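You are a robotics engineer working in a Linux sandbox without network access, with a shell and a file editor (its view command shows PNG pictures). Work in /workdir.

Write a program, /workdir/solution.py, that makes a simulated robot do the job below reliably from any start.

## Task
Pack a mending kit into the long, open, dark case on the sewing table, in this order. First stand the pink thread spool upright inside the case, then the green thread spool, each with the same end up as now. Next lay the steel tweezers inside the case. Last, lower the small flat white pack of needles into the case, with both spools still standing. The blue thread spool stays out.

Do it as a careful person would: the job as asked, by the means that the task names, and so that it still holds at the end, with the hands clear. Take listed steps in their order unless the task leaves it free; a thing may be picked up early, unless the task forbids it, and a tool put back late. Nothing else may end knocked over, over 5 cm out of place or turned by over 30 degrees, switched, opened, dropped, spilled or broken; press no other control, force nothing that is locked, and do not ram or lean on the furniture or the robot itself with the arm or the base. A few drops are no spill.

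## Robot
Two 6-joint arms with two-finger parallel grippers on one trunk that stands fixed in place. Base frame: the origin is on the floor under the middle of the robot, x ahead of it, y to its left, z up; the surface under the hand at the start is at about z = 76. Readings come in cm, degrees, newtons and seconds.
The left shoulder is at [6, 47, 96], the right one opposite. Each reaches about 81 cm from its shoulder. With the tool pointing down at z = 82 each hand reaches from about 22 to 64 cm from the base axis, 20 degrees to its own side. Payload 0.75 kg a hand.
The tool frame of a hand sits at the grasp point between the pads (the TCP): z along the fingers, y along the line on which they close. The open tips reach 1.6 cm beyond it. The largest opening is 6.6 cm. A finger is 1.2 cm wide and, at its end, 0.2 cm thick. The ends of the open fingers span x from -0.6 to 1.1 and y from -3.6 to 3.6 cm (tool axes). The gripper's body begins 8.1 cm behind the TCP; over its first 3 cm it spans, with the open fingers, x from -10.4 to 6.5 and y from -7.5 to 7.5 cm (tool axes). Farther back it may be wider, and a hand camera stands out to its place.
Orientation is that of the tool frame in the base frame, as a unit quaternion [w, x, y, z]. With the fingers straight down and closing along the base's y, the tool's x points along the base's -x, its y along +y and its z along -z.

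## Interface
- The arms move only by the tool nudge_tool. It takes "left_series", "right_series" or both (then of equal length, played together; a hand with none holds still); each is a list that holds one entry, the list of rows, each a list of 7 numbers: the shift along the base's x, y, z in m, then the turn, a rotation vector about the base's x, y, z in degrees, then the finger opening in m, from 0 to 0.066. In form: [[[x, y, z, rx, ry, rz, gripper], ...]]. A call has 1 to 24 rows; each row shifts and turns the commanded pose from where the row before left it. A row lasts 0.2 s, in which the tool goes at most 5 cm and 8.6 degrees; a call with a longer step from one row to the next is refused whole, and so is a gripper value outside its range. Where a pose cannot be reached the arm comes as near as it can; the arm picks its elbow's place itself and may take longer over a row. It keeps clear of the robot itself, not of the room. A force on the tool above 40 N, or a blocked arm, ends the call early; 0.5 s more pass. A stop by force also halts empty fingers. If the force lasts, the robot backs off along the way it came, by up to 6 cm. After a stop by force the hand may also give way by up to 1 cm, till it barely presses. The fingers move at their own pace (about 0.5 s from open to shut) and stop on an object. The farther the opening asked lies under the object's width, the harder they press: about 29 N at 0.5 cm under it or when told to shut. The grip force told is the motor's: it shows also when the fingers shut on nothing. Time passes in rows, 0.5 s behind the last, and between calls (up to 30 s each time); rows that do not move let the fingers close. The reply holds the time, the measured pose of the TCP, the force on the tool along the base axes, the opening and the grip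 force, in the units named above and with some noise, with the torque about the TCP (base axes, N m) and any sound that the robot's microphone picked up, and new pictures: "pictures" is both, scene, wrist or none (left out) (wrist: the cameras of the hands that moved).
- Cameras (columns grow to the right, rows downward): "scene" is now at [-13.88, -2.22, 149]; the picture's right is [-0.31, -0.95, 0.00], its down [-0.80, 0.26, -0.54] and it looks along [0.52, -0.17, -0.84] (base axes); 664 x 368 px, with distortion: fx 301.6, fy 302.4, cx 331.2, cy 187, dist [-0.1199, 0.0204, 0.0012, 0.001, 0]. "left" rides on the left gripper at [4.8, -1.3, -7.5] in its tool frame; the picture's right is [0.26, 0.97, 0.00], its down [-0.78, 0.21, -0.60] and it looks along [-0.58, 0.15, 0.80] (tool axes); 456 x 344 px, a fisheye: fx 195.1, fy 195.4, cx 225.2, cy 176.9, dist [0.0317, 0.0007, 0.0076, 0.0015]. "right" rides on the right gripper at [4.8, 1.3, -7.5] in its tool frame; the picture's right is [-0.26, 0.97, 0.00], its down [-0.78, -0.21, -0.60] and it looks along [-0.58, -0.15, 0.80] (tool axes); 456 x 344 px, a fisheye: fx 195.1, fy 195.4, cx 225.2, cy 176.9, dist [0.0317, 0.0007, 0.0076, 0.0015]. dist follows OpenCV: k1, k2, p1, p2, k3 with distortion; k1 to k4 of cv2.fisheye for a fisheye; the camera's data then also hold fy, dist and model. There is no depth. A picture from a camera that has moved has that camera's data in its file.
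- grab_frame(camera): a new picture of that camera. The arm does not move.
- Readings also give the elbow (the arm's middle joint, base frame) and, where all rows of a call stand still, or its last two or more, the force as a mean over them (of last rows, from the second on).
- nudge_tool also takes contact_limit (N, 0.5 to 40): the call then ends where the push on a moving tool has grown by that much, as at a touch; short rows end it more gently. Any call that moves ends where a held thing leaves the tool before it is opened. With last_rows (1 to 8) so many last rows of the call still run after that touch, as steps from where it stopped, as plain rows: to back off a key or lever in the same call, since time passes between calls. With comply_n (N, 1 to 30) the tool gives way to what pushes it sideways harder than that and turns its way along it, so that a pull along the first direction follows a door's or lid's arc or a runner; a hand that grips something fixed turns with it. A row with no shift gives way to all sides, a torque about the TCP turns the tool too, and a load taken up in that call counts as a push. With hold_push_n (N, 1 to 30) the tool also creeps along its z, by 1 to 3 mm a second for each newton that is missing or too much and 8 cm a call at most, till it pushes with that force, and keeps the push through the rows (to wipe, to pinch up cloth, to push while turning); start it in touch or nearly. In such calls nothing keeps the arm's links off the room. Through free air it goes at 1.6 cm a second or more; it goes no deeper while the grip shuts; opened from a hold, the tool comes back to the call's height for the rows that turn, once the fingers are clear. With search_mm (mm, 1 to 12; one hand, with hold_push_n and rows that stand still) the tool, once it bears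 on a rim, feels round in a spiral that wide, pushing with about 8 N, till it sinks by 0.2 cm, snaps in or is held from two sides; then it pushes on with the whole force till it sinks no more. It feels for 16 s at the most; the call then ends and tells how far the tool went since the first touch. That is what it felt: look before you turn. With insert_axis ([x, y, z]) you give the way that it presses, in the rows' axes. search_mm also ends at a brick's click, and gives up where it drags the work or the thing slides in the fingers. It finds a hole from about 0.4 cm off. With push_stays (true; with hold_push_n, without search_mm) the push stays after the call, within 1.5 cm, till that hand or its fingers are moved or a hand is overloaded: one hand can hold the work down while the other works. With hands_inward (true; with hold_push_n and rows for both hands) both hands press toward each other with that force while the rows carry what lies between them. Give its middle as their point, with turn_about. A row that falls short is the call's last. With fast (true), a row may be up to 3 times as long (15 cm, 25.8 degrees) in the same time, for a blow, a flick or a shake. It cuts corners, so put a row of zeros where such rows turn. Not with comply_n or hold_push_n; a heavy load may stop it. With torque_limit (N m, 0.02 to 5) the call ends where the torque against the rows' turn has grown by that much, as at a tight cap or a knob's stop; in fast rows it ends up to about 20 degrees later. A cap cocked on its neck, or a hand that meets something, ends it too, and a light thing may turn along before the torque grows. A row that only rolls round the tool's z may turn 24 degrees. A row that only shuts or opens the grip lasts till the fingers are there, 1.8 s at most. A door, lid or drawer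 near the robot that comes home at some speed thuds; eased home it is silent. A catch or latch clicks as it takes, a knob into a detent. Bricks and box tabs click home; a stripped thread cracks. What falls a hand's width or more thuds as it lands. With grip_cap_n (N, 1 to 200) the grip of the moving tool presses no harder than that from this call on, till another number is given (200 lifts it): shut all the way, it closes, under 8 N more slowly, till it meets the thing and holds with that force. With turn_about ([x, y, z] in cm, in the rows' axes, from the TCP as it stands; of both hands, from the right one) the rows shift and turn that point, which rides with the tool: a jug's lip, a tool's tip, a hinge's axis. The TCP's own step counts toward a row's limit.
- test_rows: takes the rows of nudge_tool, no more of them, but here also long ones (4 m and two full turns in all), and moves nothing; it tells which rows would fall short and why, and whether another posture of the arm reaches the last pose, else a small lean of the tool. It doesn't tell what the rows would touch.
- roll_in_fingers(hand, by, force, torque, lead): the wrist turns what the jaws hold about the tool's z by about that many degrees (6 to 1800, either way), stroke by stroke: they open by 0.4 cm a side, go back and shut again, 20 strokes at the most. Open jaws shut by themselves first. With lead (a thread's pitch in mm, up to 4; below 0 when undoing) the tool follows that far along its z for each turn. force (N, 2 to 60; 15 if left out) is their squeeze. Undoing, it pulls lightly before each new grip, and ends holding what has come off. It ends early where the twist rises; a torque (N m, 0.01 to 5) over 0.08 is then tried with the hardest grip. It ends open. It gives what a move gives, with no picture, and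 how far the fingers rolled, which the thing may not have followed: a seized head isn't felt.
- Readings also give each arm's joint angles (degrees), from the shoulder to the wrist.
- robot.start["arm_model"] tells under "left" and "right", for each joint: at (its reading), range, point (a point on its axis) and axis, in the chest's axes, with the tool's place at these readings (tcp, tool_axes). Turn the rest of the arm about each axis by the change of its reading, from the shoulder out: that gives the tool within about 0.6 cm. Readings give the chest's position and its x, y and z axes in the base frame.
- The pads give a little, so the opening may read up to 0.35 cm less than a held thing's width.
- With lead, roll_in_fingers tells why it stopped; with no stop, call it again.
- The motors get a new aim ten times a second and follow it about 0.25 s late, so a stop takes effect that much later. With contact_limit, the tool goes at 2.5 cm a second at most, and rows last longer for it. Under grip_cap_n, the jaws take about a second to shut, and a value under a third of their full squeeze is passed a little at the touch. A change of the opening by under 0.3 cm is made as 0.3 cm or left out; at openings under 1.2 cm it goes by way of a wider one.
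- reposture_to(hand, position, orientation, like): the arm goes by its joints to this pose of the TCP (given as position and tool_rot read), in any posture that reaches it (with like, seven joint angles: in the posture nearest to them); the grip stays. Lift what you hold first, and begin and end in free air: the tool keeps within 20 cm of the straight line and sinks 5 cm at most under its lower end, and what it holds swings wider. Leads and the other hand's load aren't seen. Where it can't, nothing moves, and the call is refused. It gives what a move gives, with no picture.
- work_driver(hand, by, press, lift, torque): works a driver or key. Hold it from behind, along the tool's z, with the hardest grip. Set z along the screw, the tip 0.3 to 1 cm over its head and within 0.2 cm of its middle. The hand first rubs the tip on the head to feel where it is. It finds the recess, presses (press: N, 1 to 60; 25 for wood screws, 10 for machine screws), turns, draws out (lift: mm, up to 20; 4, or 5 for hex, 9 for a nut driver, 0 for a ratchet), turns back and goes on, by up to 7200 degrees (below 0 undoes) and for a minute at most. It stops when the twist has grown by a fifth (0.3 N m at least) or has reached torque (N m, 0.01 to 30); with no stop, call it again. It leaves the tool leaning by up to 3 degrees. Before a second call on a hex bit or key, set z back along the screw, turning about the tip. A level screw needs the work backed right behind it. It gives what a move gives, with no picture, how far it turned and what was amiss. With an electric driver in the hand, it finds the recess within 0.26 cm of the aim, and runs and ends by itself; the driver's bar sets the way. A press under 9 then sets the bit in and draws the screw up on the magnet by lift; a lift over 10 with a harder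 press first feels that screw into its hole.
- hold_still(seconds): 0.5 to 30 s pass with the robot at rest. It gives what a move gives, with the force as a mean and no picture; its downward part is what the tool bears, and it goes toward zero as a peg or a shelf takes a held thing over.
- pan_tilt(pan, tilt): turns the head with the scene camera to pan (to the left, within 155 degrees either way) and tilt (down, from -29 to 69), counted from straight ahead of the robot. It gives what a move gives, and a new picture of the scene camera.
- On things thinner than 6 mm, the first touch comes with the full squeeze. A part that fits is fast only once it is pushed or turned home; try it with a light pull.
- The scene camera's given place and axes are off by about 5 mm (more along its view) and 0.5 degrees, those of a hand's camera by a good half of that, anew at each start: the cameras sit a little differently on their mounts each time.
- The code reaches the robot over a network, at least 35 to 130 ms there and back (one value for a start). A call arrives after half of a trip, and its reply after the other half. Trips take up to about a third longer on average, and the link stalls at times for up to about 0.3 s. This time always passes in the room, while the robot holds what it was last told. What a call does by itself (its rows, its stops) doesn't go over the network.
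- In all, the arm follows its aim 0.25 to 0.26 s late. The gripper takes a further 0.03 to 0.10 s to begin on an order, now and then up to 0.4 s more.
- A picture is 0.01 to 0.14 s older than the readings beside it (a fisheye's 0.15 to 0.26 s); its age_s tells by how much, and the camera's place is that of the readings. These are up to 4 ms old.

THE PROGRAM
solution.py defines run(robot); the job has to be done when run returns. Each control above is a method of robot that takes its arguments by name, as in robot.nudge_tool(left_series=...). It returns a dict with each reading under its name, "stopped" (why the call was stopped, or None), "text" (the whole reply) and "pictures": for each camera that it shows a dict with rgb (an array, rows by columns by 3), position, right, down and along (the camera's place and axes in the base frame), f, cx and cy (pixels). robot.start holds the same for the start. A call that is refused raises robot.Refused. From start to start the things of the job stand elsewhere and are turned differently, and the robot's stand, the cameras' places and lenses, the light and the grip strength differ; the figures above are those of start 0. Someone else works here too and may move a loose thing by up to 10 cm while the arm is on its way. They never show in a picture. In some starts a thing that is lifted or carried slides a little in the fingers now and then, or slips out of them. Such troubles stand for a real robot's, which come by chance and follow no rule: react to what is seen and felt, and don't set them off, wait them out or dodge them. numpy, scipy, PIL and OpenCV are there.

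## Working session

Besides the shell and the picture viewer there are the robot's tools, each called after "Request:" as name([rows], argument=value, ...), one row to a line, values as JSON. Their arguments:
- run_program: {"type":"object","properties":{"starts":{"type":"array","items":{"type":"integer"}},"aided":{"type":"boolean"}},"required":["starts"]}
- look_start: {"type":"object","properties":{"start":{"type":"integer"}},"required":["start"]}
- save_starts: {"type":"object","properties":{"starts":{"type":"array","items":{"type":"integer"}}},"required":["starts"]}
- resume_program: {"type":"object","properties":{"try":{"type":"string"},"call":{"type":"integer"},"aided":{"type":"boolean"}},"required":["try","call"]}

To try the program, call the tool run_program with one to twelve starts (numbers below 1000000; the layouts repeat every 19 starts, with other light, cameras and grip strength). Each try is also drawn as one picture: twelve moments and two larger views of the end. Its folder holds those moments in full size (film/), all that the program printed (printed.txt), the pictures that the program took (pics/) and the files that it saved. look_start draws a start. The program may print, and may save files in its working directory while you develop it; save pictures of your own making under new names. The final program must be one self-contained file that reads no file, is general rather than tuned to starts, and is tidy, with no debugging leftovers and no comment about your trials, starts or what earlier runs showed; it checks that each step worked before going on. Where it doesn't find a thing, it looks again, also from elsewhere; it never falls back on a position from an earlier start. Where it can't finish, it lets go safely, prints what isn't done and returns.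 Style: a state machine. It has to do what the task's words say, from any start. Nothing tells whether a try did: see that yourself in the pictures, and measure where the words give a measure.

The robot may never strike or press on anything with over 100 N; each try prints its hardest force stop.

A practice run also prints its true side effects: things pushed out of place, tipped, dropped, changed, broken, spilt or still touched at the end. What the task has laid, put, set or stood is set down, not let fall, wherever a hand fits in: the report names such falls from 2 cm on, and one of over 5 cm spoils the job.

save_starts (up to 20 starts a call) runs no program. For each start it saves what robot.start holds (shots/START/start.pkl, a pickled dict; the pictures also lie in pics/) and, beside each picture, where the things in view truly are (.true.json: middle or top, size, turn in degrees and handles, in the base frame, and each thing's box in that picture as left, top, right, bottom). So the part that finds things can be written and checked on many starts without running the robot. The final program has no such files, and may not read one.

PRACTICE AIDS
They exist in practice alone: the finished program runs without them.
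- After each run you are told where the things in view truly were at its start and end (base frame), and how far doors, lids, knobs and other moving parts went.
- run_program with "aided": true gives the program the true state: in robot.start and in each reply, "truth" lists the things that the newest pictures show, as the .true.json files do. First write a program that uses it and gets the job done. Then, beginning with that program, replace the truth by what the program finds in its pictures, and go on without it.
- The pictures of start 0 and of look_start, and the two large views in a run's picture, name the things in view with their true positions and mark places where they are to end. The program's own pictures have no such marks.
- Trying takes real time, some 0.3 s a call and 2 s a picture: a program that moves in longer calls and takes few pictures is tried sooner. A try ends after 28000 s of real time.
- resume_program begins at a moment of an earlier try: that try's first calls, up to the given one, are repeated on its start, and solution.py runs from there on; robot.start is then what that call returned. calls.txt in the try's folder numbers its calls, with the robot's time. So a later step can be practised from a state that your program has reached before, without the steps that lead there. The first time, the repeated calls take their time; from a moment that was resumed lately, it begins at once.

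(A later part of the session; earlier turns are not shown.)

View /workdir/start0/pics/000_scene.png

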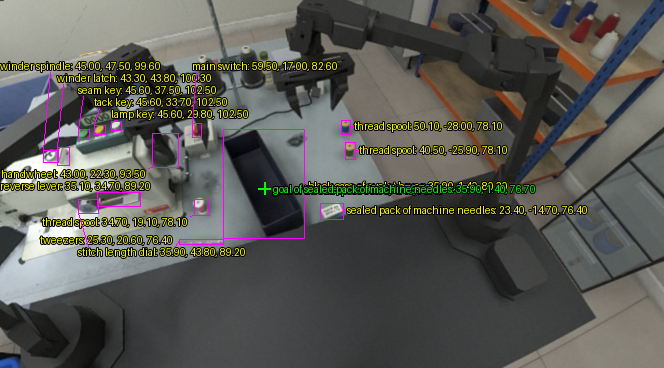

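View /workdir/start0/pics/000_left.png

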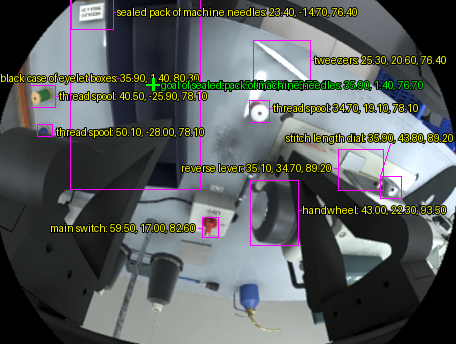

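```bash
cd /workdir; cat box.py; cat d7.py; cat d8.py; ls runs runs/*; ls v
```

```text
BOX={
'bed':(-10,9.5,2.8,51,76,76.8),
'pillar':(-6.8,6.8,4.3,19,76,88),
'arm':(-5.3,5.5,4.3,49,87,99.3),
'wheel':(-4,4,-2,2,89.5,97.5),
'panel':(0.5,7.5,5,17.5,99.3,103),
'switch':(12.3,20.5,-9.3,-1.3,76,81.6),
'rod':(0,13,-1.2,4.3,76,79.5),
'cones':(24.5,32.5,-30,-8.8,86,99),
'pole':(27.5,29.5,-20.3,-18.3,76,130),
'socket':(25.5,33,-48.5,-38,76,88),
'cover':(-4.5,4.8,2,4.5,87.5,98.3),
'disp':(5.5,8,6,16.5,103,106.8),
'lever':(-9.3,-5,8,24.5,86.5,92),
}
from trk import *
np.set_printoptions(precision=2,suppress=True,linewidth=170,sign=' ')
T=pickle.load(open('trk.pkl','rb'))
def meas(r,h,truth,mount,x,reach=2):
    pic=r['pictures'][h]; Rc,c=toolcam(r,h); Rc0,c0=Rc,c; Rc=rot(mount[3:],1)@Rc; c=c+mount[:3]
    Rt=R_of(r[h+'_tool_rot']); pt=np.array(r[h+'_position']); mask=fmask(pic,Rc,c,r[h+'_opening'])
    R=rot(x[:3],1)@Rt; R,cam=R@Rc,pt+x[3:]+R@c
    f=cv2.GaussianBlur(pic['rgb'].astype(np.float32),(0,0),0.7); g=f.mean(2); wood=-(f[...,0]-f[...,2])/(g+20)*120
    case,sp,pack=truth
    E=[(box_sil(case['centre'],case['yaw'],case['size'],cam,0.8),g,75,25,0)]
    E+=[(disc(np.array(t['centre'])+[0,0,2.15]),wood,-25,20,1) for t in sp[1:]]+[(disc(np.array(sp[0]['centre'])+[0,0,2.15]),-g,-170,12,1)]
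    E+=[(box_sil(pack['centre'],pack['yaw'],pack['size'],cam,0.7,True),-g,-150,15,1)]
    o=[]
    for k,((P,T,I),img,dark,mins,occ) in enumerate(E):
        uv=proj(pic,P,R,cam); t=proj(pic,P+T*1e-3,R,cam)-uv; n=t[:,::-1]*[1,-1]; n/=np.linalg.norm(n,axis=1)[:,None]
        n*=np.sign(np.sum(n*(uv-proj(pic,I,R,cam)),1))[:,None]
        off,st,i_,o_=search(img,uv,n,reach,dark); e=uv+off[:,None]*n
        ok=(st>mins)&(sample(mask.astype(np.float32),e)<.01)&(e[:,0]>2)&(e[:,0]<453)&~hidden(P,cam,np.array([-5,0,80]),0,[44,130,7])
        if occ: ok&=~hidden(P,cam,case['centre'],case['yaw'],np.array(case['size'])+.6)
        o.append((P[ok],e[ok],n[ok],np.full(ok.sum(),k)))
    return [np.concatenate(a) for a in zip(*o)]+[Rc,c]
def axes(h,q):
    R=np.eye(3);A=[];P=[];p=SH[h].copy()
    for ax,a,l in zip((Z_,Y_,Y_,X_,Y_,X_),q,([0,0,0],[5.955,0,30],[30,0,0],[0,0,0],[0,0,0],[20,0,0])):
        A.append(R@ax);P.append(p.copy());R=R@rot(ax,a);p=p+R@l
    return np.array(A),np.array(P),p
import sys
for s,run in((7,'004_start7'),(17,'004_start17'),(4,'003_start4')):
  log=pickle.load(open(f'runs/{run}/log.pkl','rb')); tr=log[0][4]['truth']
  truth=([t for t in tr if t['name'].startswith('black case')][0],sorted([t for t in tr if t['name']=='thread spool'],key=lambda t:-t['centre'][1]),[t for t in tr if 'pack' in t['name']][0])
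  cen=np.array([truth[0]['centre']]+[t['centre'] for t in truth[1][1:]+truth[1][:1]]+[truth[2]['centre']])
  L=[l for l in log if l[0] in('cal','up','dn')]; X=[t for t in T if t[0]==s]
  for h in('right','left'):
    D=[(l[4],t[6]) for l,t in zip(L,X) if l[1]==h]; mount=C_[2*s+(h=='right')]
    for mode in('free','const','joint','joint+sag','joint+const'):
      xs=[x for r,x in D]; n=len(D)
      def dev(v,i):
        r=D[i][0]; A,P,p=AX[i]
        if mode=='free': return v[30+6*i:36+6*i]
        if mode=='const': return v[30:36]
        d=v[30:36].copy()
        if 'sag' in mode:
            tq=np.array([0,np.cross(p-P[1],-Z_)@A[1]/50,np.cross(p-P[2],-Z_)@A[2]/30,np.cross(p-P[3],-Z_)@A[3]/10,np.cross(p-P[4],-Z_)@A[4]/10,0]); d+=tq*v[36:42]
        x=np.r_[d@A,np.radians(d)@np.cross(A,p-P)]
        if 'const' in mode: x+=v[36:42]
        return x
      AX=[axes(h,canon(h,r[h+'_joint angles'])) for r,x in D]; RT=[(R_of(r[h+'_tool_rot']),np.array(r[h+'_position'])) for r,x in D]
      v=np.zeros(30+(6*n if mode=='free' else 12))
      if mode=='free': v[30:]=np.ravel(xs)
      for it in range(3):
        M=[meas(r,h,truth,mount,x,3) for (r,_),x in zip(D,xs)]
        def one(v,i):
            P,e,nn,k,Rc,c=M[i]; x=dev(v,i); R=rot(x[:3],1)@RT[i][0]; ob=v[:15].reshape(5,3)
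            l=P-cen[k]; l=l*(1+(k==0)[:,None]*v[26:29]/[31,10.5,8.6])+(k==0)[:,None]*[0,0,v[28]/2]; a=np.radians(ob[k,2]); Q=cen[k]+l+np.c_[ob[k,0]-a*l[:,1],ob[k,1]+a*l[:,0],0*a]
            pic=dict(D[i][0]['pictures'][h]); pic['f']*=1+v[29]/100; pic['fy']*=1+v[29]/100
            return np.sum((proj(pic,Q,R@rot(v[23:26],1)@Rc,RT[i][1]+x[3:]+R@(c+v[20:23]))-e)*nn,1)+v[15+k]
        sig=np.r_[np.tile([.03,.03,.3],5),[.5]*5,[.05]*3,[.3]*3,[.001]*3,.5,np.tile([4,4,4,1,1,1] if mode in('free','const') else [3]*6,(len(v)-30)//6)]
        if mode=='joint+const': sig[36:42]=[4,4,4,1,1,1]
        def f(v): return np.r_[np.concatenate([one(v,i) for i in range(n)])/.5,v/sig]
        for j in range(2):
            r0=f(v); J=np.array([(f(v+1e-4*np.eye(len(v))[k])-r0)/1e-4 for k in range(len(v))]).T; w=1/np.sqrt(1+(r0/(4 if it+j==0 else 1.5))**2); w[-len(v):]=1
            v=v-np.linalg.lstsq(J*w[:,None],r0*w,rcond=None)[0]
        xs=[dev(v,i) for i in range(n)]
      e=np.array([np.median(abs(one(v,i))) if len(M[i][0]) else 0 for i in range(n)])
      print(s,h[0],mode.ljust(11),'med %.2f max %.2f'%(e.mean(),e.max()),v[30:42] if mode!='free' else (np.mean(xs,0),np.std(xs,0)),'bias',v[[15,16,18,19]],'f %.2f'%v[29])
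from dev import *
np.set_printoptions(precision=2,suppress=True,linewidth=170,sign=' ')
for run in('004_start7','004_start17','005_start17','003_start4'):
    log=pickle.load(open(f'runs/{run}/log.pkl','rb'))
    for h in('right','left'):
        s=log[0][4]; prev=(np.array(s[h+'_position']),R_of(s[h+'_tool_rot'])); D=[]
        for tag,hh,p,R,r in log[1:]:
            if hh!=h: continue
            if 'short' in r['text'] or tag=='roll': break
            qc=ik(h,p,R); w=Rot.from_matrix(R@prev[1].T).as_rotvec(degrees=True); d=np.linalg.norm(p-prev[0])+np.linalg.norm(w)*.3
            if d>2 and qc is not None:
                k=min(1,4/d); qb=ik(h,p+(prev[0]-p)*k,rot(-w*k,1)@R)
                if qb is not None: D.append((qc-qb,qc-canon(h,r[h+'_joint angles']),qc))
            prev=(p,R)
        V,E,Q=map(np.array,zip(*D)); o=''
        for j in range(6):
            th=[.6,2.6,2,1.5,1.5,1.5][j]; a=E[V[:,j]>th,j]; b=E[V[:,j]<-th,j]
            o+=f' | {a.mean():5.2f}±{a.std():.2f} {b.mean():5.2f}±{b.std():.2f}' if len(a) and len(b) else ' | '+' '*21
        print(run,h[0],o)
runs:
002_start4
003_start4
004_start17
004_start7
005_start17

runs/002_start4:
calls.txt
film
film.png
log.pkl
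pics
printed.txt
solution.py

runs/003_start4:
calls.txt
film
film.png
log.pkl
pics
printed.txt
solution.py

runs/004_start17:
calls.txt
film
film.png
log.pkl
pics
printed.txt
solution.py

runs/004_start7:
calls.txt
film
film.png
log.pkl
pics
printed.txt
solution.py

runs/005_start17:
calls.txt
film
film.png
log.pkl
pics
printed.txt
solution.py
a.png
b.png
scene0.png
scene12.png
scene18.png
scene6.png
```

```bash
cd /workdir; mkdir -p src
cat > src/p1_geom.py <<'EOF'
"""Pack the mending kit: pink spool, green spool, tweezers, needle pack into the dark case.

Units are cm and degrees, in the base frame. The parts, in order: models and kinematics, planning,
seeing, moving an arm, and the state machine that does the job.
"""
from collections import namedtuple

import cv2
import numpy as np
from scipy.spatial.transform import Rotation

# ------------------------------------------------------------------------------------------ models

HANDS = ('left', 'right')
ORDER = ('pink', 'green', 'tweezers', 'pack')
SPOOLS = ('pink', 'green', 'blue')
TITLE = {'pink': 'pink spool', 'green': 'green spool', 'blue': 'blue spool', 'tweezers': 'tweezers',
         'pack': 'needle pack', 'case': 'case', 'machine': 'sewing machine'}

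# Length, width and height. The fingers close across the width.
SIZE = {'case': (31.0, 10.5, 8.6), 'tweezers': (12.0, 0.9, 0.8), 'pack': (5.5, 3.0, 0.8),
        **dict.fromkeys(SPOOLS, (2.8, 2.8, 4.3))}
TABLE, WALL = 76.0, 0.4
FLOOR, RIM = TABLE + WALL, TABLE + SIZE['case'][2]
INSIDE = np.array(SIZE['case'][:2]) / 2 - WALL

# The machine and its fittings as (x0, x1, y0, y1, z0, z1). Their frame has its origin under the
# handwheel, x toward the back of the table and y toward the needle.
MACHINE = (
    (-9.5, 9.5, 2.8, 51, 76, 76.8),                                         # bed
    (-6, 6.8, 4.3, 19, 76, 88), (-5.3, 5.5, 4.3, 49, 87, 99.3),             # pillar, arm
    (-5.3, 5.5, 38, 49, 76, 106), (-3, 5, 19, 38, 99, 103),                 # head, bobbin winder
    (-4, 4, -2, 2, 91.5, 95.5), (-2, 2, -2, 2, 89.5, 97.5), (-3.3, 3.3, -2, 2, 90.2, 96.8),  # wheel
    (-4.5, 4.8, 2, 4.5, 87.5, 98.3), (-9.3, -5, 8, 24.5, 86.5, 92),         # belt cover, lever
    (0.5, 7.5, 5, 17.5, 99.3, 103), (5.5, 8, 6, 16.5, 103, 106.8),          # keys, display
    (12.3, 20.5, -9.3, -1.3, 76, 81.6), (14.5, 18.5, -7.3, -3.3, 81, 84),   # switch box, knob
    (1, 12.5, -0.5, 3, 76, 79),                                             # conduit
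    (24.5, 32.5, -30, -8.8, 76, 99), (27.5, 29.5, -20.3, -18.3, 76, 135),   # thread stand
    (23.5, 33, -48.5, -38, 76, 88), (27, 33, -46, -40, 76, 135))            # socket
TABLE_TOP = (-21.5, 30, -54.3, 55)
DECK = (-40, 17, -63, 63, 60, 83.3)

SHOULDER = {'left': np.array([6., 47, 96]), 'right': np.array([6., -47, 96])}
LINKS = np.array([[0, 0, 0], [5.955, 0, 30], [30, 0, 0], [0, 0, 0], [0, 0, 0], [20, 0, 0]])
JOINT_AXES = (2, 1, 1, 0, 1, 0)
JOINT_MIN = np.array([-150, -95, -55, -120, 14, -166])
JOINT_MAX = np.array([150, 66, 80, 120, 121, 166])
FLANGE = np.array([[0., 0, 1], [0, 1, 0], [-1, 0, 0]])
UP = np.array([0., 0, 1])
FULL_OPEN = 6.6


def turn(axis, degrees):
    """Rotation matrices about base axis 0, 1 or 2."""
    angle = np.radians(degrees)
    a, b = (axis + 1) % 3, (axis + 2) % 3
    matrix = np.zeros(np.shape(angle) + (3, 3))
    matrix[..., axis, axis] = 1
    matrix[..., a, a] = matrix[..., b, b] = np.cos(angle)
    matrix[..., b, a] = np.sin(angle)
    matrix[..., a, b] = -np.sin(angle)
    return matrix


def spin(vector):
    """The matrix of a rotation vector."""
    return cv2.Rodrigues(np.radians(vector))[0]


def spin_of(matrix):
    return Rotation.from_matrix(matrix).as_rotvec(degrees=True)


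def apply(matrices, vectors):
    return np.einsum('...ij,...j->...i', matrices, vectors)


def unit(vectors):
    return vectors / np.maximum(np.linalg.norm(vectors, axis=-1, keepdims=True), 1e-9)


def wrap(degrees, period=360):
    return (degrees + period / 2) % period - period / 2


def grid(*axes):
    return np.stack(np.meshgrid(*axes, indexing='ij'), -1).reshape(-1, len(axes)).astype(float)


def from_frame(frame, points):
    """Points of a level frame (x, y, yaw) in the base frame; heights stay as they are."""
    return np.asarray(points, float) @ turn(2, frame[2]).T + [frame[0], frame[1], 0]


def to_frame(frame, points):
    return (np.asarray(points, float) - [frame[0], frame[1], 0]) @ turn(2, frame[2])


def tool_axes(yaw, tilt):
    """The tool with its closing line level and its fingers leaning toward the yaw by the tilt."""
    return turn(2, yaw) @ turn(1, 180 - np.asarray(tilt, float))


def chain(hand, joints):
    """For each joint the end of its link, and the axes of that link."""
    point, axes, ends, frames = SHOULDER[hand], np.eye(3), [], []
    for k, axis in enumerate(JOINT_AXES):
        axes = axes @ turn(axis, joints[..., k])
        point = point + axes @ LINKS[k]
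        ends.append(point)
        frames.append(axes)
    return ends, frames


def forward(hand, joints):
    ends, frames = chain(hand, joints)
    return ends[-1], frames[-1] @ FLANGE


def inverse(hand, position, axes):
    """Joint angles, elbow up. A pose out of reach gives a straight elbow, beyond the limits."""
    upper, fore = np.linalg.norm(LINKS[1]), LINKS[2, 0]
    crank = np.arctan2(LINKS[1, 0], LINKS[1, 2])
    x, y, z = np.moveaxis(position - LINKS[5, 0] * axes[..., 2] - SHOULDER[hand], -1, 0)
    span = np.sqrt(x * x + y * y + z * z)
    lift = np.arccos(np.clip((upper ** 2 + span ** 2 - fore ** 2) / (2 * upper * span), -1, 1))
    bend = np.arccos(np.clip((upper ** 2 + fore ** 2 - span ** 2) / (2 * upper * fore), -1, 1))
    waist, shoulder, elbow = np.degrees(
        [np.arctan2(y, x), np.arctan2(np.hypot(x, y), z) - lift - crank, np.pi / 2 - bend + crank])
    m = np.swapaxes(turn(2, waist) @ turn(1, shoulder + elbow), -1, -2) @ axes @ FLANGE.T
    wrist = np.degrees([np.arctan2(m[..., 1, 0], -m[..., 2, 0]), np.arccos(np.clip(m[..., 0, 0], -1, 1)),
                        np.arctan2(m[..., 0, 1], m[..., 0, 2])])
    return np.stack([waist, shoulder, elbow, *wrist], -1)


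def within_limits(joints):
    return np.all((joints >= JOINT_MIN) & (joints <= JOINT_MAX), axis=-1)


def finger_points(opening):
    """Points on both fingers, in the tool frame."""
    points = []
    for z in (1.6, 0.7, -0.3, -1.4, -2.5, -3.6, -4.7, -5.8, -6.9):
        low, high = max(-0.1 - 0.41 * (1.6 - z), -2.7), min(0.86 + 0.32 * (1.6 - z), 2.9)
        thick = np.interp(z, (-5.5, -3, 1.6), (2.85, 2.25, 0.2))
        points += [(x, side * (opening / 2 + y), z) for side in (1, -1)
                   for x, y in ((low, 0), (high, 0), (low, thick), (high, thick), ((low + high) / 2, thick))]
    return np.array(points)


def body_spheres(hand):
    """The gripper behind its fingers as spheres (x, y, z, radius), in the tool frame."""
    lens = -1.3 if hand == 'left' else 1.3
    return np.vstack([
        grid((-2, 2), np.linspace(-7.5, 7.5, 11), [-7.4], [0]), grid((-2, 2), (-7.5, 7.5), [-9.8], [0]),
        grid((2.8, 4.6, 6.4), (lens - 1.2, lens + 1.2), (-7.3, -9.1), [0]),
        grid([-1.2], [0], [-11], [3.2]), grid((-5.5, -7.5, -9.6), (-0.8, 0.8), [-12.2], [2]),
        grid([0], [0], (-14, -17, -20), [3.4])])


def solid(frame, extent, grow=0., radius=0.):
    """An upright box as (x, y, z, yaw, half sizes, corner radius), from its extent in a level frame."""
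    low, high = np.array(extent[::2], float), np.array(extent[1::2], float)
    return np.r_[from_frame(frame, (low + high) / 2), frame[2], (high - low) / 2 + grow, radius]


def thing_solid(name, pose, base, grow=0.):
    length, width, height = SIZE[name]
    extent = (-length / 2, length / 2, -width / 2, width / 2, base, base + height)
    return solid(pose, extent, grow, width / 2 if name in SPOOLS else 0.)


def case_walls(pose):
    """The walls, thickened outward so that none can slip between two points of the gripper."""
    (a, b), thick = INSIDE, 1.8
    return [solid(pose, extent + (TABLE, RIM)) for extent in (
        (a, a + thick, -b, b), (-a - thick, -a, -b, b),
        (-a - thick, a + thick, b, b + thick), (-a - thick, a + thick, -b - thick, -b))]


def fixed_solids(machine, grow=0.):
    return [solid(machine, extent, grow) for extent in MACHINE] + [solid((0, 0, 0), DECK, grow)]


def distance(box, x, y, z):
    """Signed distance from points to one solid."""
    cx, cy, cz, yaw, hx, hy, hz, radius = box.astype(x.dtype)
    cos, sin = np.cos(np.radians(yaw)), np.sin(np.radians(yaw))
    x, y = x - cx, y - cy
    a, b = np.abs(x * cos + y * sin) - (hx - radius), np.abs(y * cos - x * sin) - (hy - radius)
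    side = np.sqrt(np.maximum(a, 0) ** 2 + np.maximum(b, 0) ** 2) + np.minimum(np.maximum(a, b), 0) - radius
    rise = np.abs(z - cz) - hz
    return np.sqrt(np.maximum(side, 0) ** 2 + np.maximum(rise, 0) ** 2) + np.minimum(np.maximum(side, rise), 0)


def clearance(points, solids, radii=0., far=4.):
    """For each set of spheres (N, P, 3) its least distance to the solids, up to far."""
    least = np.full(len(points), far)
    if len(points):
        x, y, z = np.moveaxis(points, -1, 0).astype(np.float32, order='C')
        middle = points.mean(1)
        bound = (np.linalg.norm(points - middle[:, None], axis=-1) + radii).max(1)
        for box in solids:
            near = np.flatnonzero(distance(box, *middle.T) - bound < least)
            if len(near):
                gaps = distance(box, x[near], y[near], z[near]) - np.float32(radii)
                least[near] = np.minimum(least[near], gaps.min(1))
    return least


def arm_gaps(hand, joints, opening, solids, load=None):
    """Clearance of the fingers with their load, of the gripper's body and of the arm's links."""
    ends, frames = chain(hand, joints)
    to_base = np.swapaxes(frames[-1] @ FLANGE, -1, -2)
    fingers = finger_points(opening) @ to_base + ends[-1][:, None]
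    if load is not None:
        fingers = np.concatenate([fingers, load @ to_base + ends[-1][:, None]], 1)
    spheres = body_spheres(hand)
    body = spheres[:, :3] @ to_base + ends[-1][:, None]
    share = np.linspace(0, 1, 10)[:, None]
    links = ends[1][:, None] * (1 - share) + ends[2][:, None] * share
    above_table = (body[..., 2] - spheres[:, 3]).min(1) - TABLE - 0.5
    return np.stack([clearance(fingers, solids),
                     np.minimum(clearance(body, solids, spheres[:, 3]), above_table),
                     clearance(links, solids, 3.5)], -1)


def thing_points(name):
    """Points round the foot and the top of a thing, from the middle of its foot."""
    length, width, height = SIZE[name]
    if name in SPOOLS:
        ring = turn(2, np.arange(0, 360, 45)) @ [width / 2, 0, 0]
        return np.vstack([ring, ring + height * UP])
    along = np.linspace(-length / 2, length / 2, round(length / 1.5) + 1)
    return grid(along, (-width / 2, width / 2), [0])

EOF
cat > src/p2_plan.py <<'EOF'

# ---------------------------------------------------------------------------------------- planning

# A hold is a way to have a thing in the hand while it rests: the middle of the thing's foot, the yaw
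# and tilt of the tool, and how far the way out leans from straight up toward the tool's own axis.
X, Y, Z, YAW, TILT, LEAN = range(6)
TILTS = np.arange(-55, 66, 5)
HOVER = 11.
MIN_GAP, GOOD_GAP = 0.3, 1.3
REGRASP_COST = 9.
Move = namedtuple('Move', 'hand pick place into_case')


def pick_opening(name):
    return min(SIZE[name][1] + 2.4, FULL_OPEN)


def release_opening(name):
    return SIZE[name][1] + 1.3


def foot_in_tool(name, tilt):
    """Where the middle of a thing's foot lies in the tool frame, when it is gripped at that tilt."""
    up = tool_axes(0, tilt)[..., 2, :]
    if name in SPOOLS:
        return np.array([0.4, 0, 0.6]) - 2.7 * up
    return np.array([0.4, 0, 1.6]) - (0.1 + 0.5 * np.abs(up[..., :1])) * up


def hold_pose(name, holds, back=0., foot=None):
    """The tool's position and axes at a hold, or so far back on the way out of it."""
    axes = tool_axes(holds[..., YAW], holds[..., TILT])
    foot = foot_in_tool(name, holds[..., TILT]) if foot is None else foot
    lean = holds[..., LEAN, None]
    return holds[..., :3] - apply(axes, foot) + back * unit((1 - lean) * UP - lean * axes[..., 2]), axes


def load_points(name, tilt, foot=None):
    """A gripped thing's points in the tool frame."""
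    foot = foot_in_tool(name, tilt) if foot is None else foot
    return thing_points(name) @ tool_axes(0, tilt) + foot[..., None, :]


def gap_cost(gaps):
    return np.where(gaps < MIN_GAP, np.inf, 5 * np.maximum(GOOD_GAP - gaps, 0) ** 2)


def hold_costs(name, hand, holds, opening, solids, foot=None):
    """How awkward each hold is with its way out: infinite if out of reach or in collision."""
    backs = np.linspace(0, HOVER, 4)
    joints = np.stack([inverse(hand, *hold_pose(name, holds, back, foot)) for back in backs])
    smooth = np.abs(np.diff(joints, axis=0)).max((0, 2)) < 30
    alive = np.flatnonzero(within_limits(joints).all(0) & smooth)
    gaps = np.full((len(holds), 3), np.inf)
    for step in joints:
        load = load_points(name, holds[alive, TILT], foot)
        gaps[alive] = np.minimum(gaps[alive], arm_gaps(hand, step[alive], opening, solids, load))
        alive = alive[gaps[alive].min(1) >= MIN_GAP]
    stretch, pitch, roll = joints[..., 2].min(0), joints[..., 4].min(0), np.abs(joints[..., 5]).max(0)
    posture = (np.maximum(-36 - stretch, 0) / 12) ** 2 + (np.maximum(35 - pitch, 0) / 14) ** 2 \
        + (roll / 200) ** 2 + (holds[:, TILT] / (40 if name in SPOOLS else 25)) ** 2
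    costs = np.full(len(holds), np.inf)
    costs[alive] = (posture + gap_cost(gaps).sum(1))[alive]
    return costs


def best_grips(name, spot, solids, opening, tilts=TILTS, hands=HANDS, foot=None):
    """For a thing at (x, y, z, yaw): the cheapest hold and its cost, by hand and tilt."""
    yaws = np.arange(0, 360, 10) if name in SPOOLS else spot[3] + np.array([0, 180])
    holds = grid(*spot[:3, None], yaws, tilts, (0, 0.5, 1))
    grips = {}
    for hand in hands:
        costs = hold_costs(name, hand, holds, opening, solids, foot) + 0.2 * holds[:, LEAN]
        for tilt in tilts:
            k = np.argmin(np.where(holds[:, TILT] == tilt, costs, np.inf))
            if holds[k, TILT] == tilt and np.isfinite(costs[k]):
                grips[hand, tilt] = costs[k], holds[k]
    return grips


def case_holds(name, case, solids, grip_costs, rng, foot=None, keep=260):
    """A varied choice of holds that set a thing down in the case, as (hands, holds, costs)."""
    grips = list(grip_costs)
    hand_of, tilt_of = np.array([g[0] for g in grips]), np.array([g[1] for g in grips], float)
    base_cost = np.array([grip_costs[g] for g in grips])
    max_drop = 0. if name in SPOOLS else 1.4

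    def judge(samples):
        """Samples are rows of: place along and across the case, drop, yaw in the case, grip."""
        footprint = thing_points(name) @ np.swapaxes(turn(2, samples[:, 3]), -1, -2) + samples[:, None, :3]
        samples = samples[np.all(np.abs(footprint[..., :2]) < INSIDE - 0.5, axis=(1, 2))]
        grip = samples[:, 4].astype(int)
        holds = np.c_[from_frame(case, samples[:, :3]) + FLOOR * UP, samples[:, 3] + case[2],
                      tilt_of[grip], np.zeros(len(grip))]
        costs = np.full(len(holds), np.inf)
        for hand in HANDS:
            rows = np.flatnonzero(hand_of[grip] == hand)
            rows = rows[within_limits(inverse(hand, *hold_pose(name, holds[rows], HOVER, foot)))][:900]
            costs[rows] = hold_costs(name, hand, holds[rows], release_opening(name), solids, foot)
        costs += base_cost[grip] + 3 * samples[:, 2] + 3 * samples[:, 2] ** 2
        return np.c_[samples, holds, costs][np.isfinite(costs)]

    count = 30000
    odds = np.exp(-(base_cost - base_cost.min()) / 6 - (tilt_of / 30) ** 2)
    pool = judge(np.c_[rng.uniform(-1, 1, (count, 2)) * INSIDE,
                       np.maximum(rng.uniform(-max_drop, max_drop, count), 0),
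                       rng.uniform(0, 360, count), rng.choice(len(grips), count, p=odds / odds.sum())])
    for spread in (1., 0.5):
        if not len(pool):
            break
        pool = pool[np.argsort(pool[:, -1] - rng.exponential(3, len(pool)))[:keep]]
        near = pool[rng.integers(len(pool), size=1200), :5]
        near[:, :4] += rng.normal(size=(len(near), 4)) * [1.5, 1, 0.4, 12] * spread
        near[:, 2] = np.clip(near[:, 2], 0, max_drop)
        pool = np.vstack([pool, judge(near)])
    pool = pool[np.argsort(pool[:, -1])]
    cells = np.round(np.c_[pool[:, :2] / 1.2, pool[:, 3] % 180 / 45, hand_of[pool[:, 4].astype(int)] == 'left'])
    pool = pool[np.sort(np.unique(cells, axis=0, return_index=True)[1])[:keep]]
    return hand_of[pool[:, 4].astype(int)], pool[:, 5:-1], pool[:, -1]


def crowding(first, first_holds, second, second_holds):
    """The cost of setting the second thing down at each hold, with the first lying at each of its own."""
    position, axes = hold_pose(second, second_holds)
    fingers = finger_points(release_opening(second))
    fingers = fingers[fingers[:, 2] > (-5 if first in SPOOLS else -1)]
    local = np.concatenate([np.tile(fingers, (len(axes), 1, 1)), load_points(second, second_holds[:, TILT])], 1)
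    points = local @ np.swapaxes(axes, -1, -2) + position[:, None]
    points[:, len(fingers):, 2] -= second_holds[:, Z, None] - FLOOR
    gaps = np.array([clearance(points, [thing_solid(first, hold[[X, Y, YAW]], FLOOR, 0.2)], far=GOOD_GAP)
                     for hold in first_holds])
    return np.minimum(gap_cost(gaps), 1e3)


def choose_place(choices, rng):
    """The hand and hold for the first thing that leaves the best room for those that follow it."""
    names = [name for name in choices if len(choices[name][0])]
    if not names or names[0] != next(iter(choices)):
        return None
    tables = {(a, b): crowding(a, choices[a][1], b, choices[b][1])
              for k, a in enumerate(names) for b in names[k + 1:]}
    picked = {name: rng.integers(len(choices[name][0]), size=600) for name in names}
    for name in names[::-1] * 4:
        costs = np.tile(choices[name][2], (600, 1))
        for (a, b), table in tables.items():
            if name in (a, b):
                costs += table[picked[a]] if name == b else table.T[picked[b]]
        picked[name] = costs.argmin(1)
    totals = sum(choices[name][2][picked[name]] for name in names) \
        + sum(table[picked[a], picked[b]] for (a, b), table in tables.items())
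    best = picked[names[0]][np.argmin(totals)]
    return str(choices[names[0]][0][best]), choices[names[0]][1][best]


def table_spots(name, machine, solids, near):
    """Free places (x, y, z, yaw) on the table, the nearest first."""
    x0, x1, y0, y1 = TABLE_TOP
    points = from_frame(machine, grid(np.arange(x0 + 5, 10, 4), np.arange(y0 + 8, 12, 4), [TABLE + 1]))
    points = points[clearance(points[:, None], solids, far=20) > SIZE[name][0] / 2 + 3.5]
    points = points[np.argsort(np.linalg.norm(points[:, :2] - near[:2], axis=1))]
    yaws = [0] if name in SPOOLS else range(0, 180, 30)
    return [np.array([x, y, TABLE, yaw]) for x, y, _ in points for yaw in yaws]


def plan_regrasp(name, grips, wanted, spots, solids, foot=None):
    """The grip and the hold on the table from which the thing can be taken again with the wanted grip."""
    best, tried = (np.inf, None, None), 0
    for spot in spots:
        again = best_grips(name, spot, solids, pick_opening(name), [wanted[1]], [wanted[0]]) \
            if wanted else {None: (0.,)}
        if not again:
            continue
        tilts = sorted({tilt for _, tilt in grips})
        puts = best_grips(name, spot, solids, pick_opening(name), tilts, {hand for hand, _ in grips}, foot)
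        for grip in puts.keys() & grips.keys():
            cost = grips[grip][0] + puts[grip][0] + again[wanted][0] + 0.1 * tried
            best = min(best, (cost, grip, puts[grip][1]), key=lambda entry: entry[0])
        tried += np.isfinite(best[0])
        if tried > 12:
            break
    return best[1:]


def joint_line(start, goal, step=2.):
    count = int(np.abs((goal - start) * [1, 1, 1, 0.5, 0.5, 0.4]).max() / step) + 1
    return np.linspace(start, goal, count + 1)[1:]


def plan_path(hand, start, goal, opening, solids, load, rng):
    """Joint angles on a free way from start to goal, or None."""
    def gaps(joints):
        return arm_gaps(hand, joints, opening, solids, load).min(1)

    def ramp(joints, end):
        tip = forward(hand, joints)[0]
        return gaps(end[None])[0] - 0.25 + 0.2 * np.linalg.norm(tip - forward(hand, end)[0], axis=1)

    def line(*corners):
        return np.vstack([joint_line(a, b) for a, b in zip(corners, corners[1:])])

    def raised(joints, amount):
        return np.clip(joints + amount * np.array([0, -1, 0.4, 0, 0.6, 0]), JOINT_MIN, JOINT_MAX)

    middle = (start + goal) / 2
    routes = [(start, goal)] + [(start, raised(middle, amount), goal) for amount in (5, 10, 20)]
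    routes += [(start, raised(start, amount), raised(goal, amount), goal) for amount in (6, 12, 20, 30, 45)]
    for spread in np.linspace(4, 25, 150):
        corners = [raised(end + rng.normal(0, spread, 6) * [0.6, 0.6, 1, 0.4, 0.6, 0.6], spread)
                   for end in (start, goal)]
        routes.append((start, *corners, goal))
    for route in routes:
        path = line(*route)
        needed = np.minimum(2.2, np.minimum(ramp(path, start), ramp(path, goal)))
        if np.all(gaps(path) >= needed):
            return path
    return None

EOF
cat > build.sh <<'EOF'
cd /workdir; cat src/p*.py > core.py
EOF
sh build.sh
cat > lay.py <<'EOF'
import pickle,json,glob,numpy as np,core as C
def from_truth(tr):
    o={}
    sp=[t for t in tr if t['name']=='thread spool']
    for t in tr:
        n=t['name']; c=t.get('centre')
        if n.startswith('black case'): o['case']=np.array([c[0],c[1],t['yaw']])
        if n=='tweezers': o['tweezers']=np.array([c[0],c[1],t['yaw']])
        if 'pack of' in n: o['pack']=np.array([c[0],c[1],t['yaw']+90])
    return o,sp
def layout(s):
    s%=19
    tr={}
    for f in sorted(glob.glob(f'/workdir/shots/{s}/pics/*.true.json')):
        for t in json.load(open(f)): tr[t['name'],tuple(np.round(t.get('centre') or t.get('top') or [0],0))]=t
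    tr=list(tr.values()); o,sp=from_truth(tr)
    hw=[t for t in tr if t['name']=='handwheel']
    o['machine']=np.array([*hw[0]['centre'][:2],0.]) if hw else None
    return o,sp,tr
if __name__=='__main__':
    print(json.load(open(glob.glob('/workdir/shots/0/pics/*scene*.true.json')[0]))[:3])
    for t in layout(2)[2]: print(t)
EOF
python lay.py 2>&1 | cut -c1-400
```

```text
Traceback (most recent call last):
  File "/workdir/lay.py", line 21, in <module>
    print(json.load(open(glob.glob('/workdir/shots/0/pics/*scene*.true.json')[0]))[:3])
          ~~~~~~~~~~~~~~~~~~~~~~~~~~~~~~~~~~~~~~~~~~~~~~~~~~~~~~~~~~~~~~~~~~~~~~~~^^^^
KeyError: slice(None, 3, None)
```

```bash
cd /workdir; cat tab.py; ls shots/2/pics; python - <<'EOF'
import json,glob
d=json.load(open(glob.glob('/workdir/shots/2/pics/*scene*.true.json')[0])); print(str(d)[:900])
for f in glob.glob('/workdir/shots/2/pics/*.true.json'):
    d=json.load(open(f))
    for t in list(d.values())[0] if not 'things' in d else d['things']: print(t['name'],t.get('centre'),t.get('yaw'))
EOF
```

```text
import json,pickle
for s in range(20):
    d=pickle.load(open(f'shots/{s}/start.pkl','rb'))
    T={}
    for c in ('scene','left','right'):
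        for t in json.load(open(f'shots/{s}/pics/000_{c}.true.json'))['things']:
            k=(t['name'],tuple(t.get('centre',t.get('top'))))
            T.setdefault(k,[t,''])[1]+=c[0]
    print('---',s,d['left_position'],d['right_position'],d['head pan, tilt'],d['pictures']['scene']['position'], d['pictures']['scene']['f'],d['pictures']['left']['f'])
    for k,(t,c) in sorted(T.items()):
        if 'moves' in t and t['name'] not in('handwheel','main switch'): continue
        print('  ',t['name'][:22].ljust(22),k[1],t.get('size'),t.get('yaw'),t.get('foot_top_z'),c)
000_left.json
000_left.png
000_left.true.json
000_right.json
000_right.png
000_right.true.json
000_scene.json
000_scene.png
000_scene.true.json
{'time_s': 0.0, 'things': [{'name': 'thread spool', 'centre': [53.7, 74.7, 78.1], 'size': [2.8, 2.8, 4.3], 'yaw': 48.0, 'tilt': 0, 'foot_top_z': [76.0, 80.3], 'box': [288, 176, 296, 188]}, {'name': 'eyelet case', 'top': [73.3, 60.5, 76.4], 'size': [30.2, 9.7], 'yaw': -32.0}, {'name': 'thread spool', 'centre': [68.4, 33.7, 78.1], 'size': [2.8, 2.8, 4.3], 'yaw': -97.0, 'tilt': 0, 'foot_top_z': [76.0, 80.3], 'box': [391, 194, 400, 207]}, {'name': 'tweezers', 'centre': [44.5, 56.9, 76.4], 'size': [12.0, 0.9, 0.8], 'yaw': -29.0, 'tilt': 0, 'foot_top_z': [76.0, 76.7], 'box': [297, 210, 324, 220]}, {'name': 'black case of eyelet boxes', 'centre': [73.3, 60.5, 80.3], 'size': [31.0, 10.5, 8.6], 'yaw': -32.0, 'tilt': 0, 'foot_top_z': [76.0, 84.6], 'box': [309, 148, 382, 190]}, {'name': 'sealed pack of machine needles', 'centre': [59.6, 47.9, 76.4], 'size': [3.0, 5.5, 0.8], 'yaw': -105.0, 'tilt': 0
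thread spool [53.7, 74.7, 78.1] 48.0
eyelet case None -32.0
thread spool [68.4, 33.7, 78.1] -97.0
tweezers [44.5, 56.9, 76.4] -29.0
black case of eyelet boxes [73.3, 60.5, 80.3] -32.0
sealed pack of machine needles [59.6, 47.9, 76.4] -105.0
pre-tension nut [16.8, 98.1, 98.0] None
winder latch [35.0, 89.9, 100.3] None
winder spindle [33.6, 93.7, 99.6] None
stitch length dial [29.8, 84.6, 89.2] None
seam key [41.1, 87.0, 102.5] None
foot pressure screw [20.2, 106.8, 101.9] None
tack key [43.8, 84.3, 102.5] None
reverse lever [35.6, 77.7, 89.2] None
tension nut [17.3, 98.7, 87.7] None
lamp key [46.5, 81.6, 102.5] None
thread spool [53.7, 74.7, 78.1] 48.0
eyelet case None -32.0
thread spool [68.4, 33.7, 78.1] -97.0
tweezers [44.5, 56.9, 76.4] -29.0
black case of eyelet boxes [73.3, 60.5, 80.3] -32.0
sealed pack of machine needles [59.6, 47.9, 76.4] -105.0
pre-tension nut [16.8, 98.1, 98.0] None
winder latch [35.0, 89.9, 100.3] None
winder spindle [33.6, 93.7, 99.6] None
stitch length dial [29.8, 84.6, 89.2] None
seam key [41.1, 87.0, 102.5] None
foot pressure screw [20.2, 106.8, 101.9] None
tack key [43.8, 84.3, 102.5] None
reverse lever [35.6, 77.7, 89.2] None
tension nut [17.3, 98.7, 87.7] None
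lamp key [46.5, 81.6, 102.5] None
thread spool [53.7, 74.7, 78.1] 48.0
eyelet case None -32.0
thread spool [68.4, 33.7, 78.1] -97.0
tweezers [44.5, 56.9, 76.4] -29.0
black case of eyelet boxes [73.3, 60.5, 80.3] -32.0
sealed pack of machine needles [59.6, 47.9, 76.4] -105.0
pre-tension nut [16.8, 98.1, 98.0] None
winder latch [35.0, 89.9, 100.3] None
winder spindle [33.6, 93.7, 99.6] None
stitch length dial [29.8, 84.6, 89.2] None
seam key [41.1, 87.0, 102.5] None
foot pressure screw [20.2, 106.8, 101.9] None
tack key [43.8, 84.3, 102.5] None
reverse lever [35.6, 77.7, 89.2] None
tension nut [17.3, 98.7, 87.7] None
lamp key [46.5, 81.6, 102.5] None
```

```bash
cd /workdir; cat > lay.py <<'EOF'
import pickle,json,glob,numpy as np,core as C
def layout(s):
    s%=19; tr={}
    for f in sorted(glob.glob(f'/workdir/shots/{s}/pics/*.true.json')):
        for t in json.load(open(f))['things']: tr[t['name'],tuple(t.get('centre') or t.get('top'))]=t
    o={}; tr=list(tr.values())
    hw=[t for t in tr if t['name']=='handwheel']
    o['machine']=np.array([*hw[0]['centre'][:2],0.]) if s!=2 else np.array([49.96,74.46,45.])
    sp=[]
    for t in tr:
        n=t['name']; c=t.get('centre')
        if n.startswith('black case'): o['case']=np.array([c[0],c[1],t['yaw']])
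        if n=='tweezers': o['tweezers']=np.array([c[0],c[1],t['yaw']])
        if 'pack of' in n: o['pack']=np.array([c[0],c[1],t['yaw']+90])
        if n=='thread spool':
            if abs(t['yaw']+90-o['machine'][2])<.6 and C.to_frame(o['machine'],c)[1]<-45: o['blue']=np.array([c[0],c[1],0.])
            else: sp.append(np.array([c[0],c[1],0.]))
    sp.sort(key=lambda p:-C.to_frame(o['machine'],p)[1]); o['pink'],o['green']=sp
    return o
EOF
cat > tplan.py <<'EOF'
import sys,time,numpy as np,core as C
from lay import layout
np.set_printoptions(precision=1,suppress=True,linewidth=170,sign=' ')
def one(L,rng,verbose=True):
    L=dict(L); placed={}; out=[]
    fixed=C.fixed_solids(L['machine'],0.7)
    for i,name in enumerate(C.ORDER):
        t0=time.time(); choices={}; G={}
        def table(skip): return fixed+[C.thing_solid(n,L[n],C.TABLE,.3) for n in L if n not in skip and n!='machine' and n not in placed]
        for k,n in enumerate(C.ORDER[i:]):
            G[n]=C.best_grips(n,np.array([*L[n][:2],C.TABLE,L[n][2]]),table(C.ORDER[i:i+k+1]),C.pick_opening(n))
            gc={(h,t):min(G[n].get((h,t),[np.inf])[0],C.REGRASP_COST+min([g[0] for g in G[n].values()]+[50])) for h in C.HANDS for t in C.TILTS}
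            m=min(gc.values()); gc={k_:v-m for k_,v in gc.items()}
            choices[n]=C.case_holds(n,L['case'],fixed+C.case_walls(L['case'])+[C.thing_solid(p,placed[p],C.FLOOR,.2) for p in placed],gc,rng)
        r=C.choose_place(choices,rng)
        if r is None: out.append(f'{name}: NO PLACE'); continue
        hand,hold=r; k=[j for j in range(len(choices[name][0])) if np.all(choices[name][1][j]==hold)][0]
        g=G[name].get((hand,hold[C.TILT])); s=''
        if not G[name]: s='NO GRIP'
        elif g is None or g[0]>C.REGRASP_COST+min(x[0] for x in G[name].values()):
            grip,put=C.plan_regrasp(name,G[name],(hand,hold[C.TILT]),C.table_spots(name,L['machine'],table([name]),L[name]),table([name]))
            s=f'REGRASP {grip[0][0]}{grip[1]} c{G[name][grip][0]:.1f}' if grip else 'NO REGRASP'
        else: s=f'g{g[0]:.1f}'
        uv=C.to_frame(L['case'],hold[:3])
        out.append(f'{name[:2]} {hand[0]} t{hold[C.TILT]:.0f} ({uv[0]:.0f},{uv[1]:.0f},{hold[2]-C.FLOOR:.1f}) c{choices[name][2][k]:.1f} {s} {time.time()-t0:.0f}s')
        placed[name]=hold[[0,1,3]]
    return ' | '.join(out)
if __name__=='__main__':
    for s in map(int,sys.argv[1:]): print(s,one(layout(s),np.random.default_rng(0)),flush=True)
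EOF
export OMP_NUM_THREADS=1 OPENBLAS_NUM_THREADS=1; (python tplan.py 0 1 2 3 4 5 6 7 8 9 > /tmp/a.txt 2>&1 &) ; python tplan.py 10 11 12 13 14 15 16 17 18 > /tmp/b.txt 2>&1; sleep 15; cat /tmp/a.txt /tmp/b.txt
```

```text
0 pi l t-15 (-2,-2,0.0) c0.7 g0.3 3s | gr r t-10 (-1,2,0.0) c1.1 g0.1 1s | tw l t5 (7,0,0.0) c3.7 g0.2 1s | pa r t0 (-9,-1,0.2) c1.2 NO GRIP 0s
1 pi r t-20 (-9,2,0.0) c1.1 g0.3 2s | gr r t10 (-9,-1,0.0) c1.7 g0.1 1s | tw r t20 (8,-0,0.8) c10.7 g1.3 1s | pa r t-5 (-2,-1,0.0) c1.2 g0.4 0s
2 pink: NO PLACE | gr l t-25 (-9,2,0.0) c4.6 g0.9 1s | tweezers: NO PLACE | pack: NO PLACE
3 pi l t-15 (2,2,0.0) c0.7 g0.2 2s | gr r t-15 (4,-3,0.0) c3.0 g0.2 1s | tw l t-10 (-5,-0,0.2) c9.2 g3.7 1s | pa r t0 (9,1,0.2) c2.7 g0.0 0s
4 pi r t-15 (9,3,0.0) c2.3 g1.0 2s | gr r t-10 (9,-2,0.0) c0.3 g0.1 1s | tw r t15 (0,-0,0.5) c8.2 g3.2 1s | pack: NO PLACE
5 pi r t-30 (4,3,0.0) c16.7 REGRASP l50 c5.7 2s | gr r t-15 (9,1,0.0) c3.4 g0.4 1s | tweezers: NO PLACE | pack: NO PLACE
6 pi r t-15 (-9,-2,0.0) c2.3 g1.5 2s | gr r t-10 (-9,2,0.0) c1.1 g0.1 1s | tw r t-10 (-1,0,0.3) c16.7 REGRASP l-15 c2.6 1s | pa l t-5 (9,0,0.2) c13.9 REGRASP r0 c0.1 1s
7 pi r t-25 (-1,2,0.0) c2.6 g1.1 2s | gr r t-15 (9,3,0.0) c1.7 g0.1 1s | tw r t5 (5,-0,0.1) c4.2 g2.1 1s | pa l t-5 (-8,1,0.2) c2.6 g0.5 0s
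8 pi l t-15 (-9,1,0.0) c1.8 g0.1 1s | gr r t-25 (9,2,0.0) c4.3 g0.4 1s | tweezers: NO PLACE | pack: NO PLACE
9 pi r t-20 (9,1,0.0) c4.6 NO GRIP 1s | green: NO PLACE | tweezers: NO PLACE | pack: NO PLACE
10 pi r t-25 (3,3,0.0) c7.5 g1.0 2s | gr r t-20 (9,2,0.0) c1.4 g0.3 1s | tweezers: NO PLACE | pack: NO PLACE
11 pi r t-15 (3,2,0.0) c10.2 REGRASP l-45 c3.0 3s | gr r t5 (9,-0,0.0) c0.2 g0.1 1s | tweezers: NO PLACE | pack: NO PLACE
12 pi l t-10 (9,2,0.0) c0.5 NO GRIP 2s | gr r t-25 (9,-3,0.0) c6.5 g0.7 1s | tw l t15 (-7,-0,0.3) c7.0 g1.9 1s | pa l t-5 (3,-0,0.6) c13.9 REGRASP r0 c0.0 1s
13 pi l t-5 (9,1,0.0) c0.5 NO GRIP 2s | gr r t-20 (-10,-2,0.0) c5.5 g0.3 1s | tw l t10 (1,0,0.1) c4.5 NO GRIP 1s | pack: NO PLACE
14 pi r t-30 (-6,2,0.0) c7.6 g1.2 2s | gr r t-20 (1,2,0.0) c1.8 g0.3 1s | tweezers: NO PLACE | pa r t-5 (9,0,0.3) c3.1 g0.1 0s
15 pi l t-20 (9,-2,0.0) c1.6 g0.3 2s | gr r t0 (-9,0,0.0) c0.1 g0.0 1s | tweezers: NO PLACE | pack: NO PLACE
16 pi l t-20 (-9,2,0.0) c2.0 g0.5 2s | gr r t-25 (3,2,0.0) c2.0 g0.4 1s | tweezers: NO PLACE | pa r t0 (9,-1,0.0) c3.4 g0.0 0s
17 pi r t-15 (-9,-1,0.0) c1.2 g0.3 2s | gr l t-30 (3,-3,0.0) c8.3 g3.0 2s | tw l t-5 (8,-0,0.4) c4.0 g0.2 1s | pa r t0 (-3,0,0.2) c4.4 g0.1 0s
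18 pi r t-30 (4,-3,0.0) c16.1 REGRASP l-15 c0.6 2s | gr r t-20 (-2,-2,0.0) c3.4 g0.3 1s | tweezers: NO PLACE | pa r t10 (-9,-0,0.8) c7.8 g0.4 0s
```

```bash
cd /workdir; cat > src/p4_arm.py <<'EOF'

# ----------------------------------------------------------------------------------- moving an arm

# Friction makes each joint trail its aim by about this much, on the side it came from.
PLAY = np.array([0.12, 0.9, 0.5, 0.12, 0.15, 0.1])
MAX_ROWS = 24


class Setback(Exception):
    """A step did not go as planned."""


class Arm:
    """Moves one arm along joint paths, and leads each joint by its play so that it really gets there."""

    def __init__(self, robot, hand):
        self.robot, self.hand = robot, hand
        self.read(robot.start)
        self.aim, self.side = self.joints.copy(), np.zeros(6)
        self.grip = FULL_OPEN

    def read(self, reply):
        w, x, y, z = reply[f'{self.hand}_tool_rot']
        self.position = np.array(reply[f'{self.hand}_position'], float)
        self.axes = Rotation.from_quat([x, y, z, w]).as_matrix()
        self.joints = inverse(self.hand, self.position, self.axes)
        self.opening = reply[f'{self.hand}_opening']
        self.squeeze = reply[f'{self.hand}_finger_force']

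    def anchor(self):
        """Make the commanded pose known, at the start or after a call that ended early."""
        x, y, z, w = Rotation.from_matrix(self.axes).as_quat()
        self.aim, self.side = self.joints.copy(), np.zeros(6)
        try:
            self.read(self.robot.reposture_to(hand=self.hand, position=self.position.tolist(),
                                              orientation=[w, x, y, z]))
        except self.robot.Refused:
            pass

    def send(self, rows, **options):
        rows = [[*map(float, row), self.grip / 100] for row in rows]
        reply = self.robot.nudge_tool(**{f'{self.hand}_series': [rows]}, **options)
        self.read(reply)
        if reply['stopped'] or 'short by' in reply['text']:
            self.anchor()
            raise Setback(f'the {self.hand} arm was stopped: {reply["stopped"] or "out of reach"}')
        return reply

    def follow(self, path, step=3.5):
        """Go through the joint angles of the path, at most step cm a row."""
        offset = np.clip(self.aim - self.joints - PLAY * self.side, -3, 3)
        aims, last = [self.aim], self.joints
        for joints in path:
            self.side = np.clip(self.side + (joints - last) / 0.06, -1, 1)
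            aims.append(joints + offset + PLAY * self.side)
            last = joints
        aims = np.vstack([aims[0]] + [joint_line(a, b, 0.25) for a, b in zip(aims, aims[1:])])
        positions, axes = forward(self.hand, aims)
        turns = np.linalg.norm(spin_of(axes[1:] @ np.swapaxes(axes[:-1], -1, -2)), axis=1)
        lengths = np.maximum(np.linalg.norm(np.diff(positions, axis=0), axis=1) / step, turns / 7)
        lengths = np.r_[0, np.cumsum(lengths + 1e-9)]
        marks = np.linspace(0, lengths[-1], int(lengths[-1]) + 2)
        positions, axes = forward(self.hand, np.stack([np.interp(marks, lengths, a) for a in aims.T], 1))
        rows = np.c_[np.diff(positions, axis=0) / 100, spin_of(axes[1:] @ np.swapaxes(axes[:-1], -1, -2))]
        rows = np.vstack([rows, np.zeros(6)])
        self.aim = aims[-1]
        for k in range(0, len(rows), MAX_ROWS):
            self.send(rows[k:k + MAX_ROWS])

    def slide_to(self, position, axes, step=1.5):
        """Go straight to a pose, as the joints read it."""
        share = np.linspace(0, 1, int(np.linalg.norm(position - self.position) / 1.5) + 2)[1:, None]
        between = Rotation.from_rotvec(share * spin_of(axes @ self.axes.T), degrees=True).as_matrix() @ self.axes
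        path = inverse(self.hand, self.position + share * (position - self.position), between)
        self.follow(path, step)

    def settle(self, position, axes, tolerance=0.12, tries=3):
        """Creep on to a pose until the readings agree with it."""
        for _ in range(tries):
            if np.abs(position - self.position).max() < tolerance:
                break
            self.slide_to(position, axes, 1.)

    def set_grip(self, opening, **options):
        self.grip = float(np.clip(opening, 0, FULL_OPEN))
        self.send(np.zeros((3, 6)), **options)

    def picture(self):
        return self.send(np.zeros((1, 6)), pictures='wrist')['pictures'][self.hand]

EOF
sh build.sh
cat > solution.py <<'EOF'
import sys,pickle; sys.path.insert(0,'/workdir')
import numpy as np, core as C
from lay import layout
np.set_printoptions(precision=2,suppress=True,linewidth=170,sign=' ')
def run(robot):
    L=layout(1); case=L['case']
    a=C.Arm(robot,'right'); p0=a.position.copy(); a.anchor(); print('anchor',a.position-p0)
    def go(p,R):
        a.follow(C.joint_line(a.joints,C.inverse('right',np.array(p,float),R))); e=[a.position-p]
        for i in range(3): a.slide_to(np.array(p,float),R,1.); e.append(a.position-p)
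        print('go',*e,C.spin_of(a.axes@R.T))
    a.grip=1.0
    for u,v,yaw,tilt in [(-7,0,90,32),(-7,0,-90,-32),(-7,-1.5,0,15),(-7,0,180,-28),(-7,0,90,0)]:
        R=C.tool_axes(yaw,tilt); tip=C.from_frame(case,[u,v,87]); p=tip-R@[.4,0,1.6]
        go(p,R); a.slide_to(p-[0,0,6],R); print('down',a.position-(p-[0,0,6])); a.settle(p-[0,0,6],R); zs=[]; n=0
        q=C.inverse('right',a.position,a.axes); t=a.position.copy()
        for k in range(20):
            t=t-[0,0,.3]; a.slide_to(t,R,1.); z=(a.position+a.axes@[.4,0,1.6])[2]; zs.append(z)
            if a.position[2]-t[2]>.35: break
        print(yaw,tilt,'tip z',np.array(zs))
        a.slide_to(p,R)
    r=a.send(np.zeros((1,6)),pictures='both'); print(r['pictures'].keys(),r['text'][:600])
EOF
```

```text
(no output)
```

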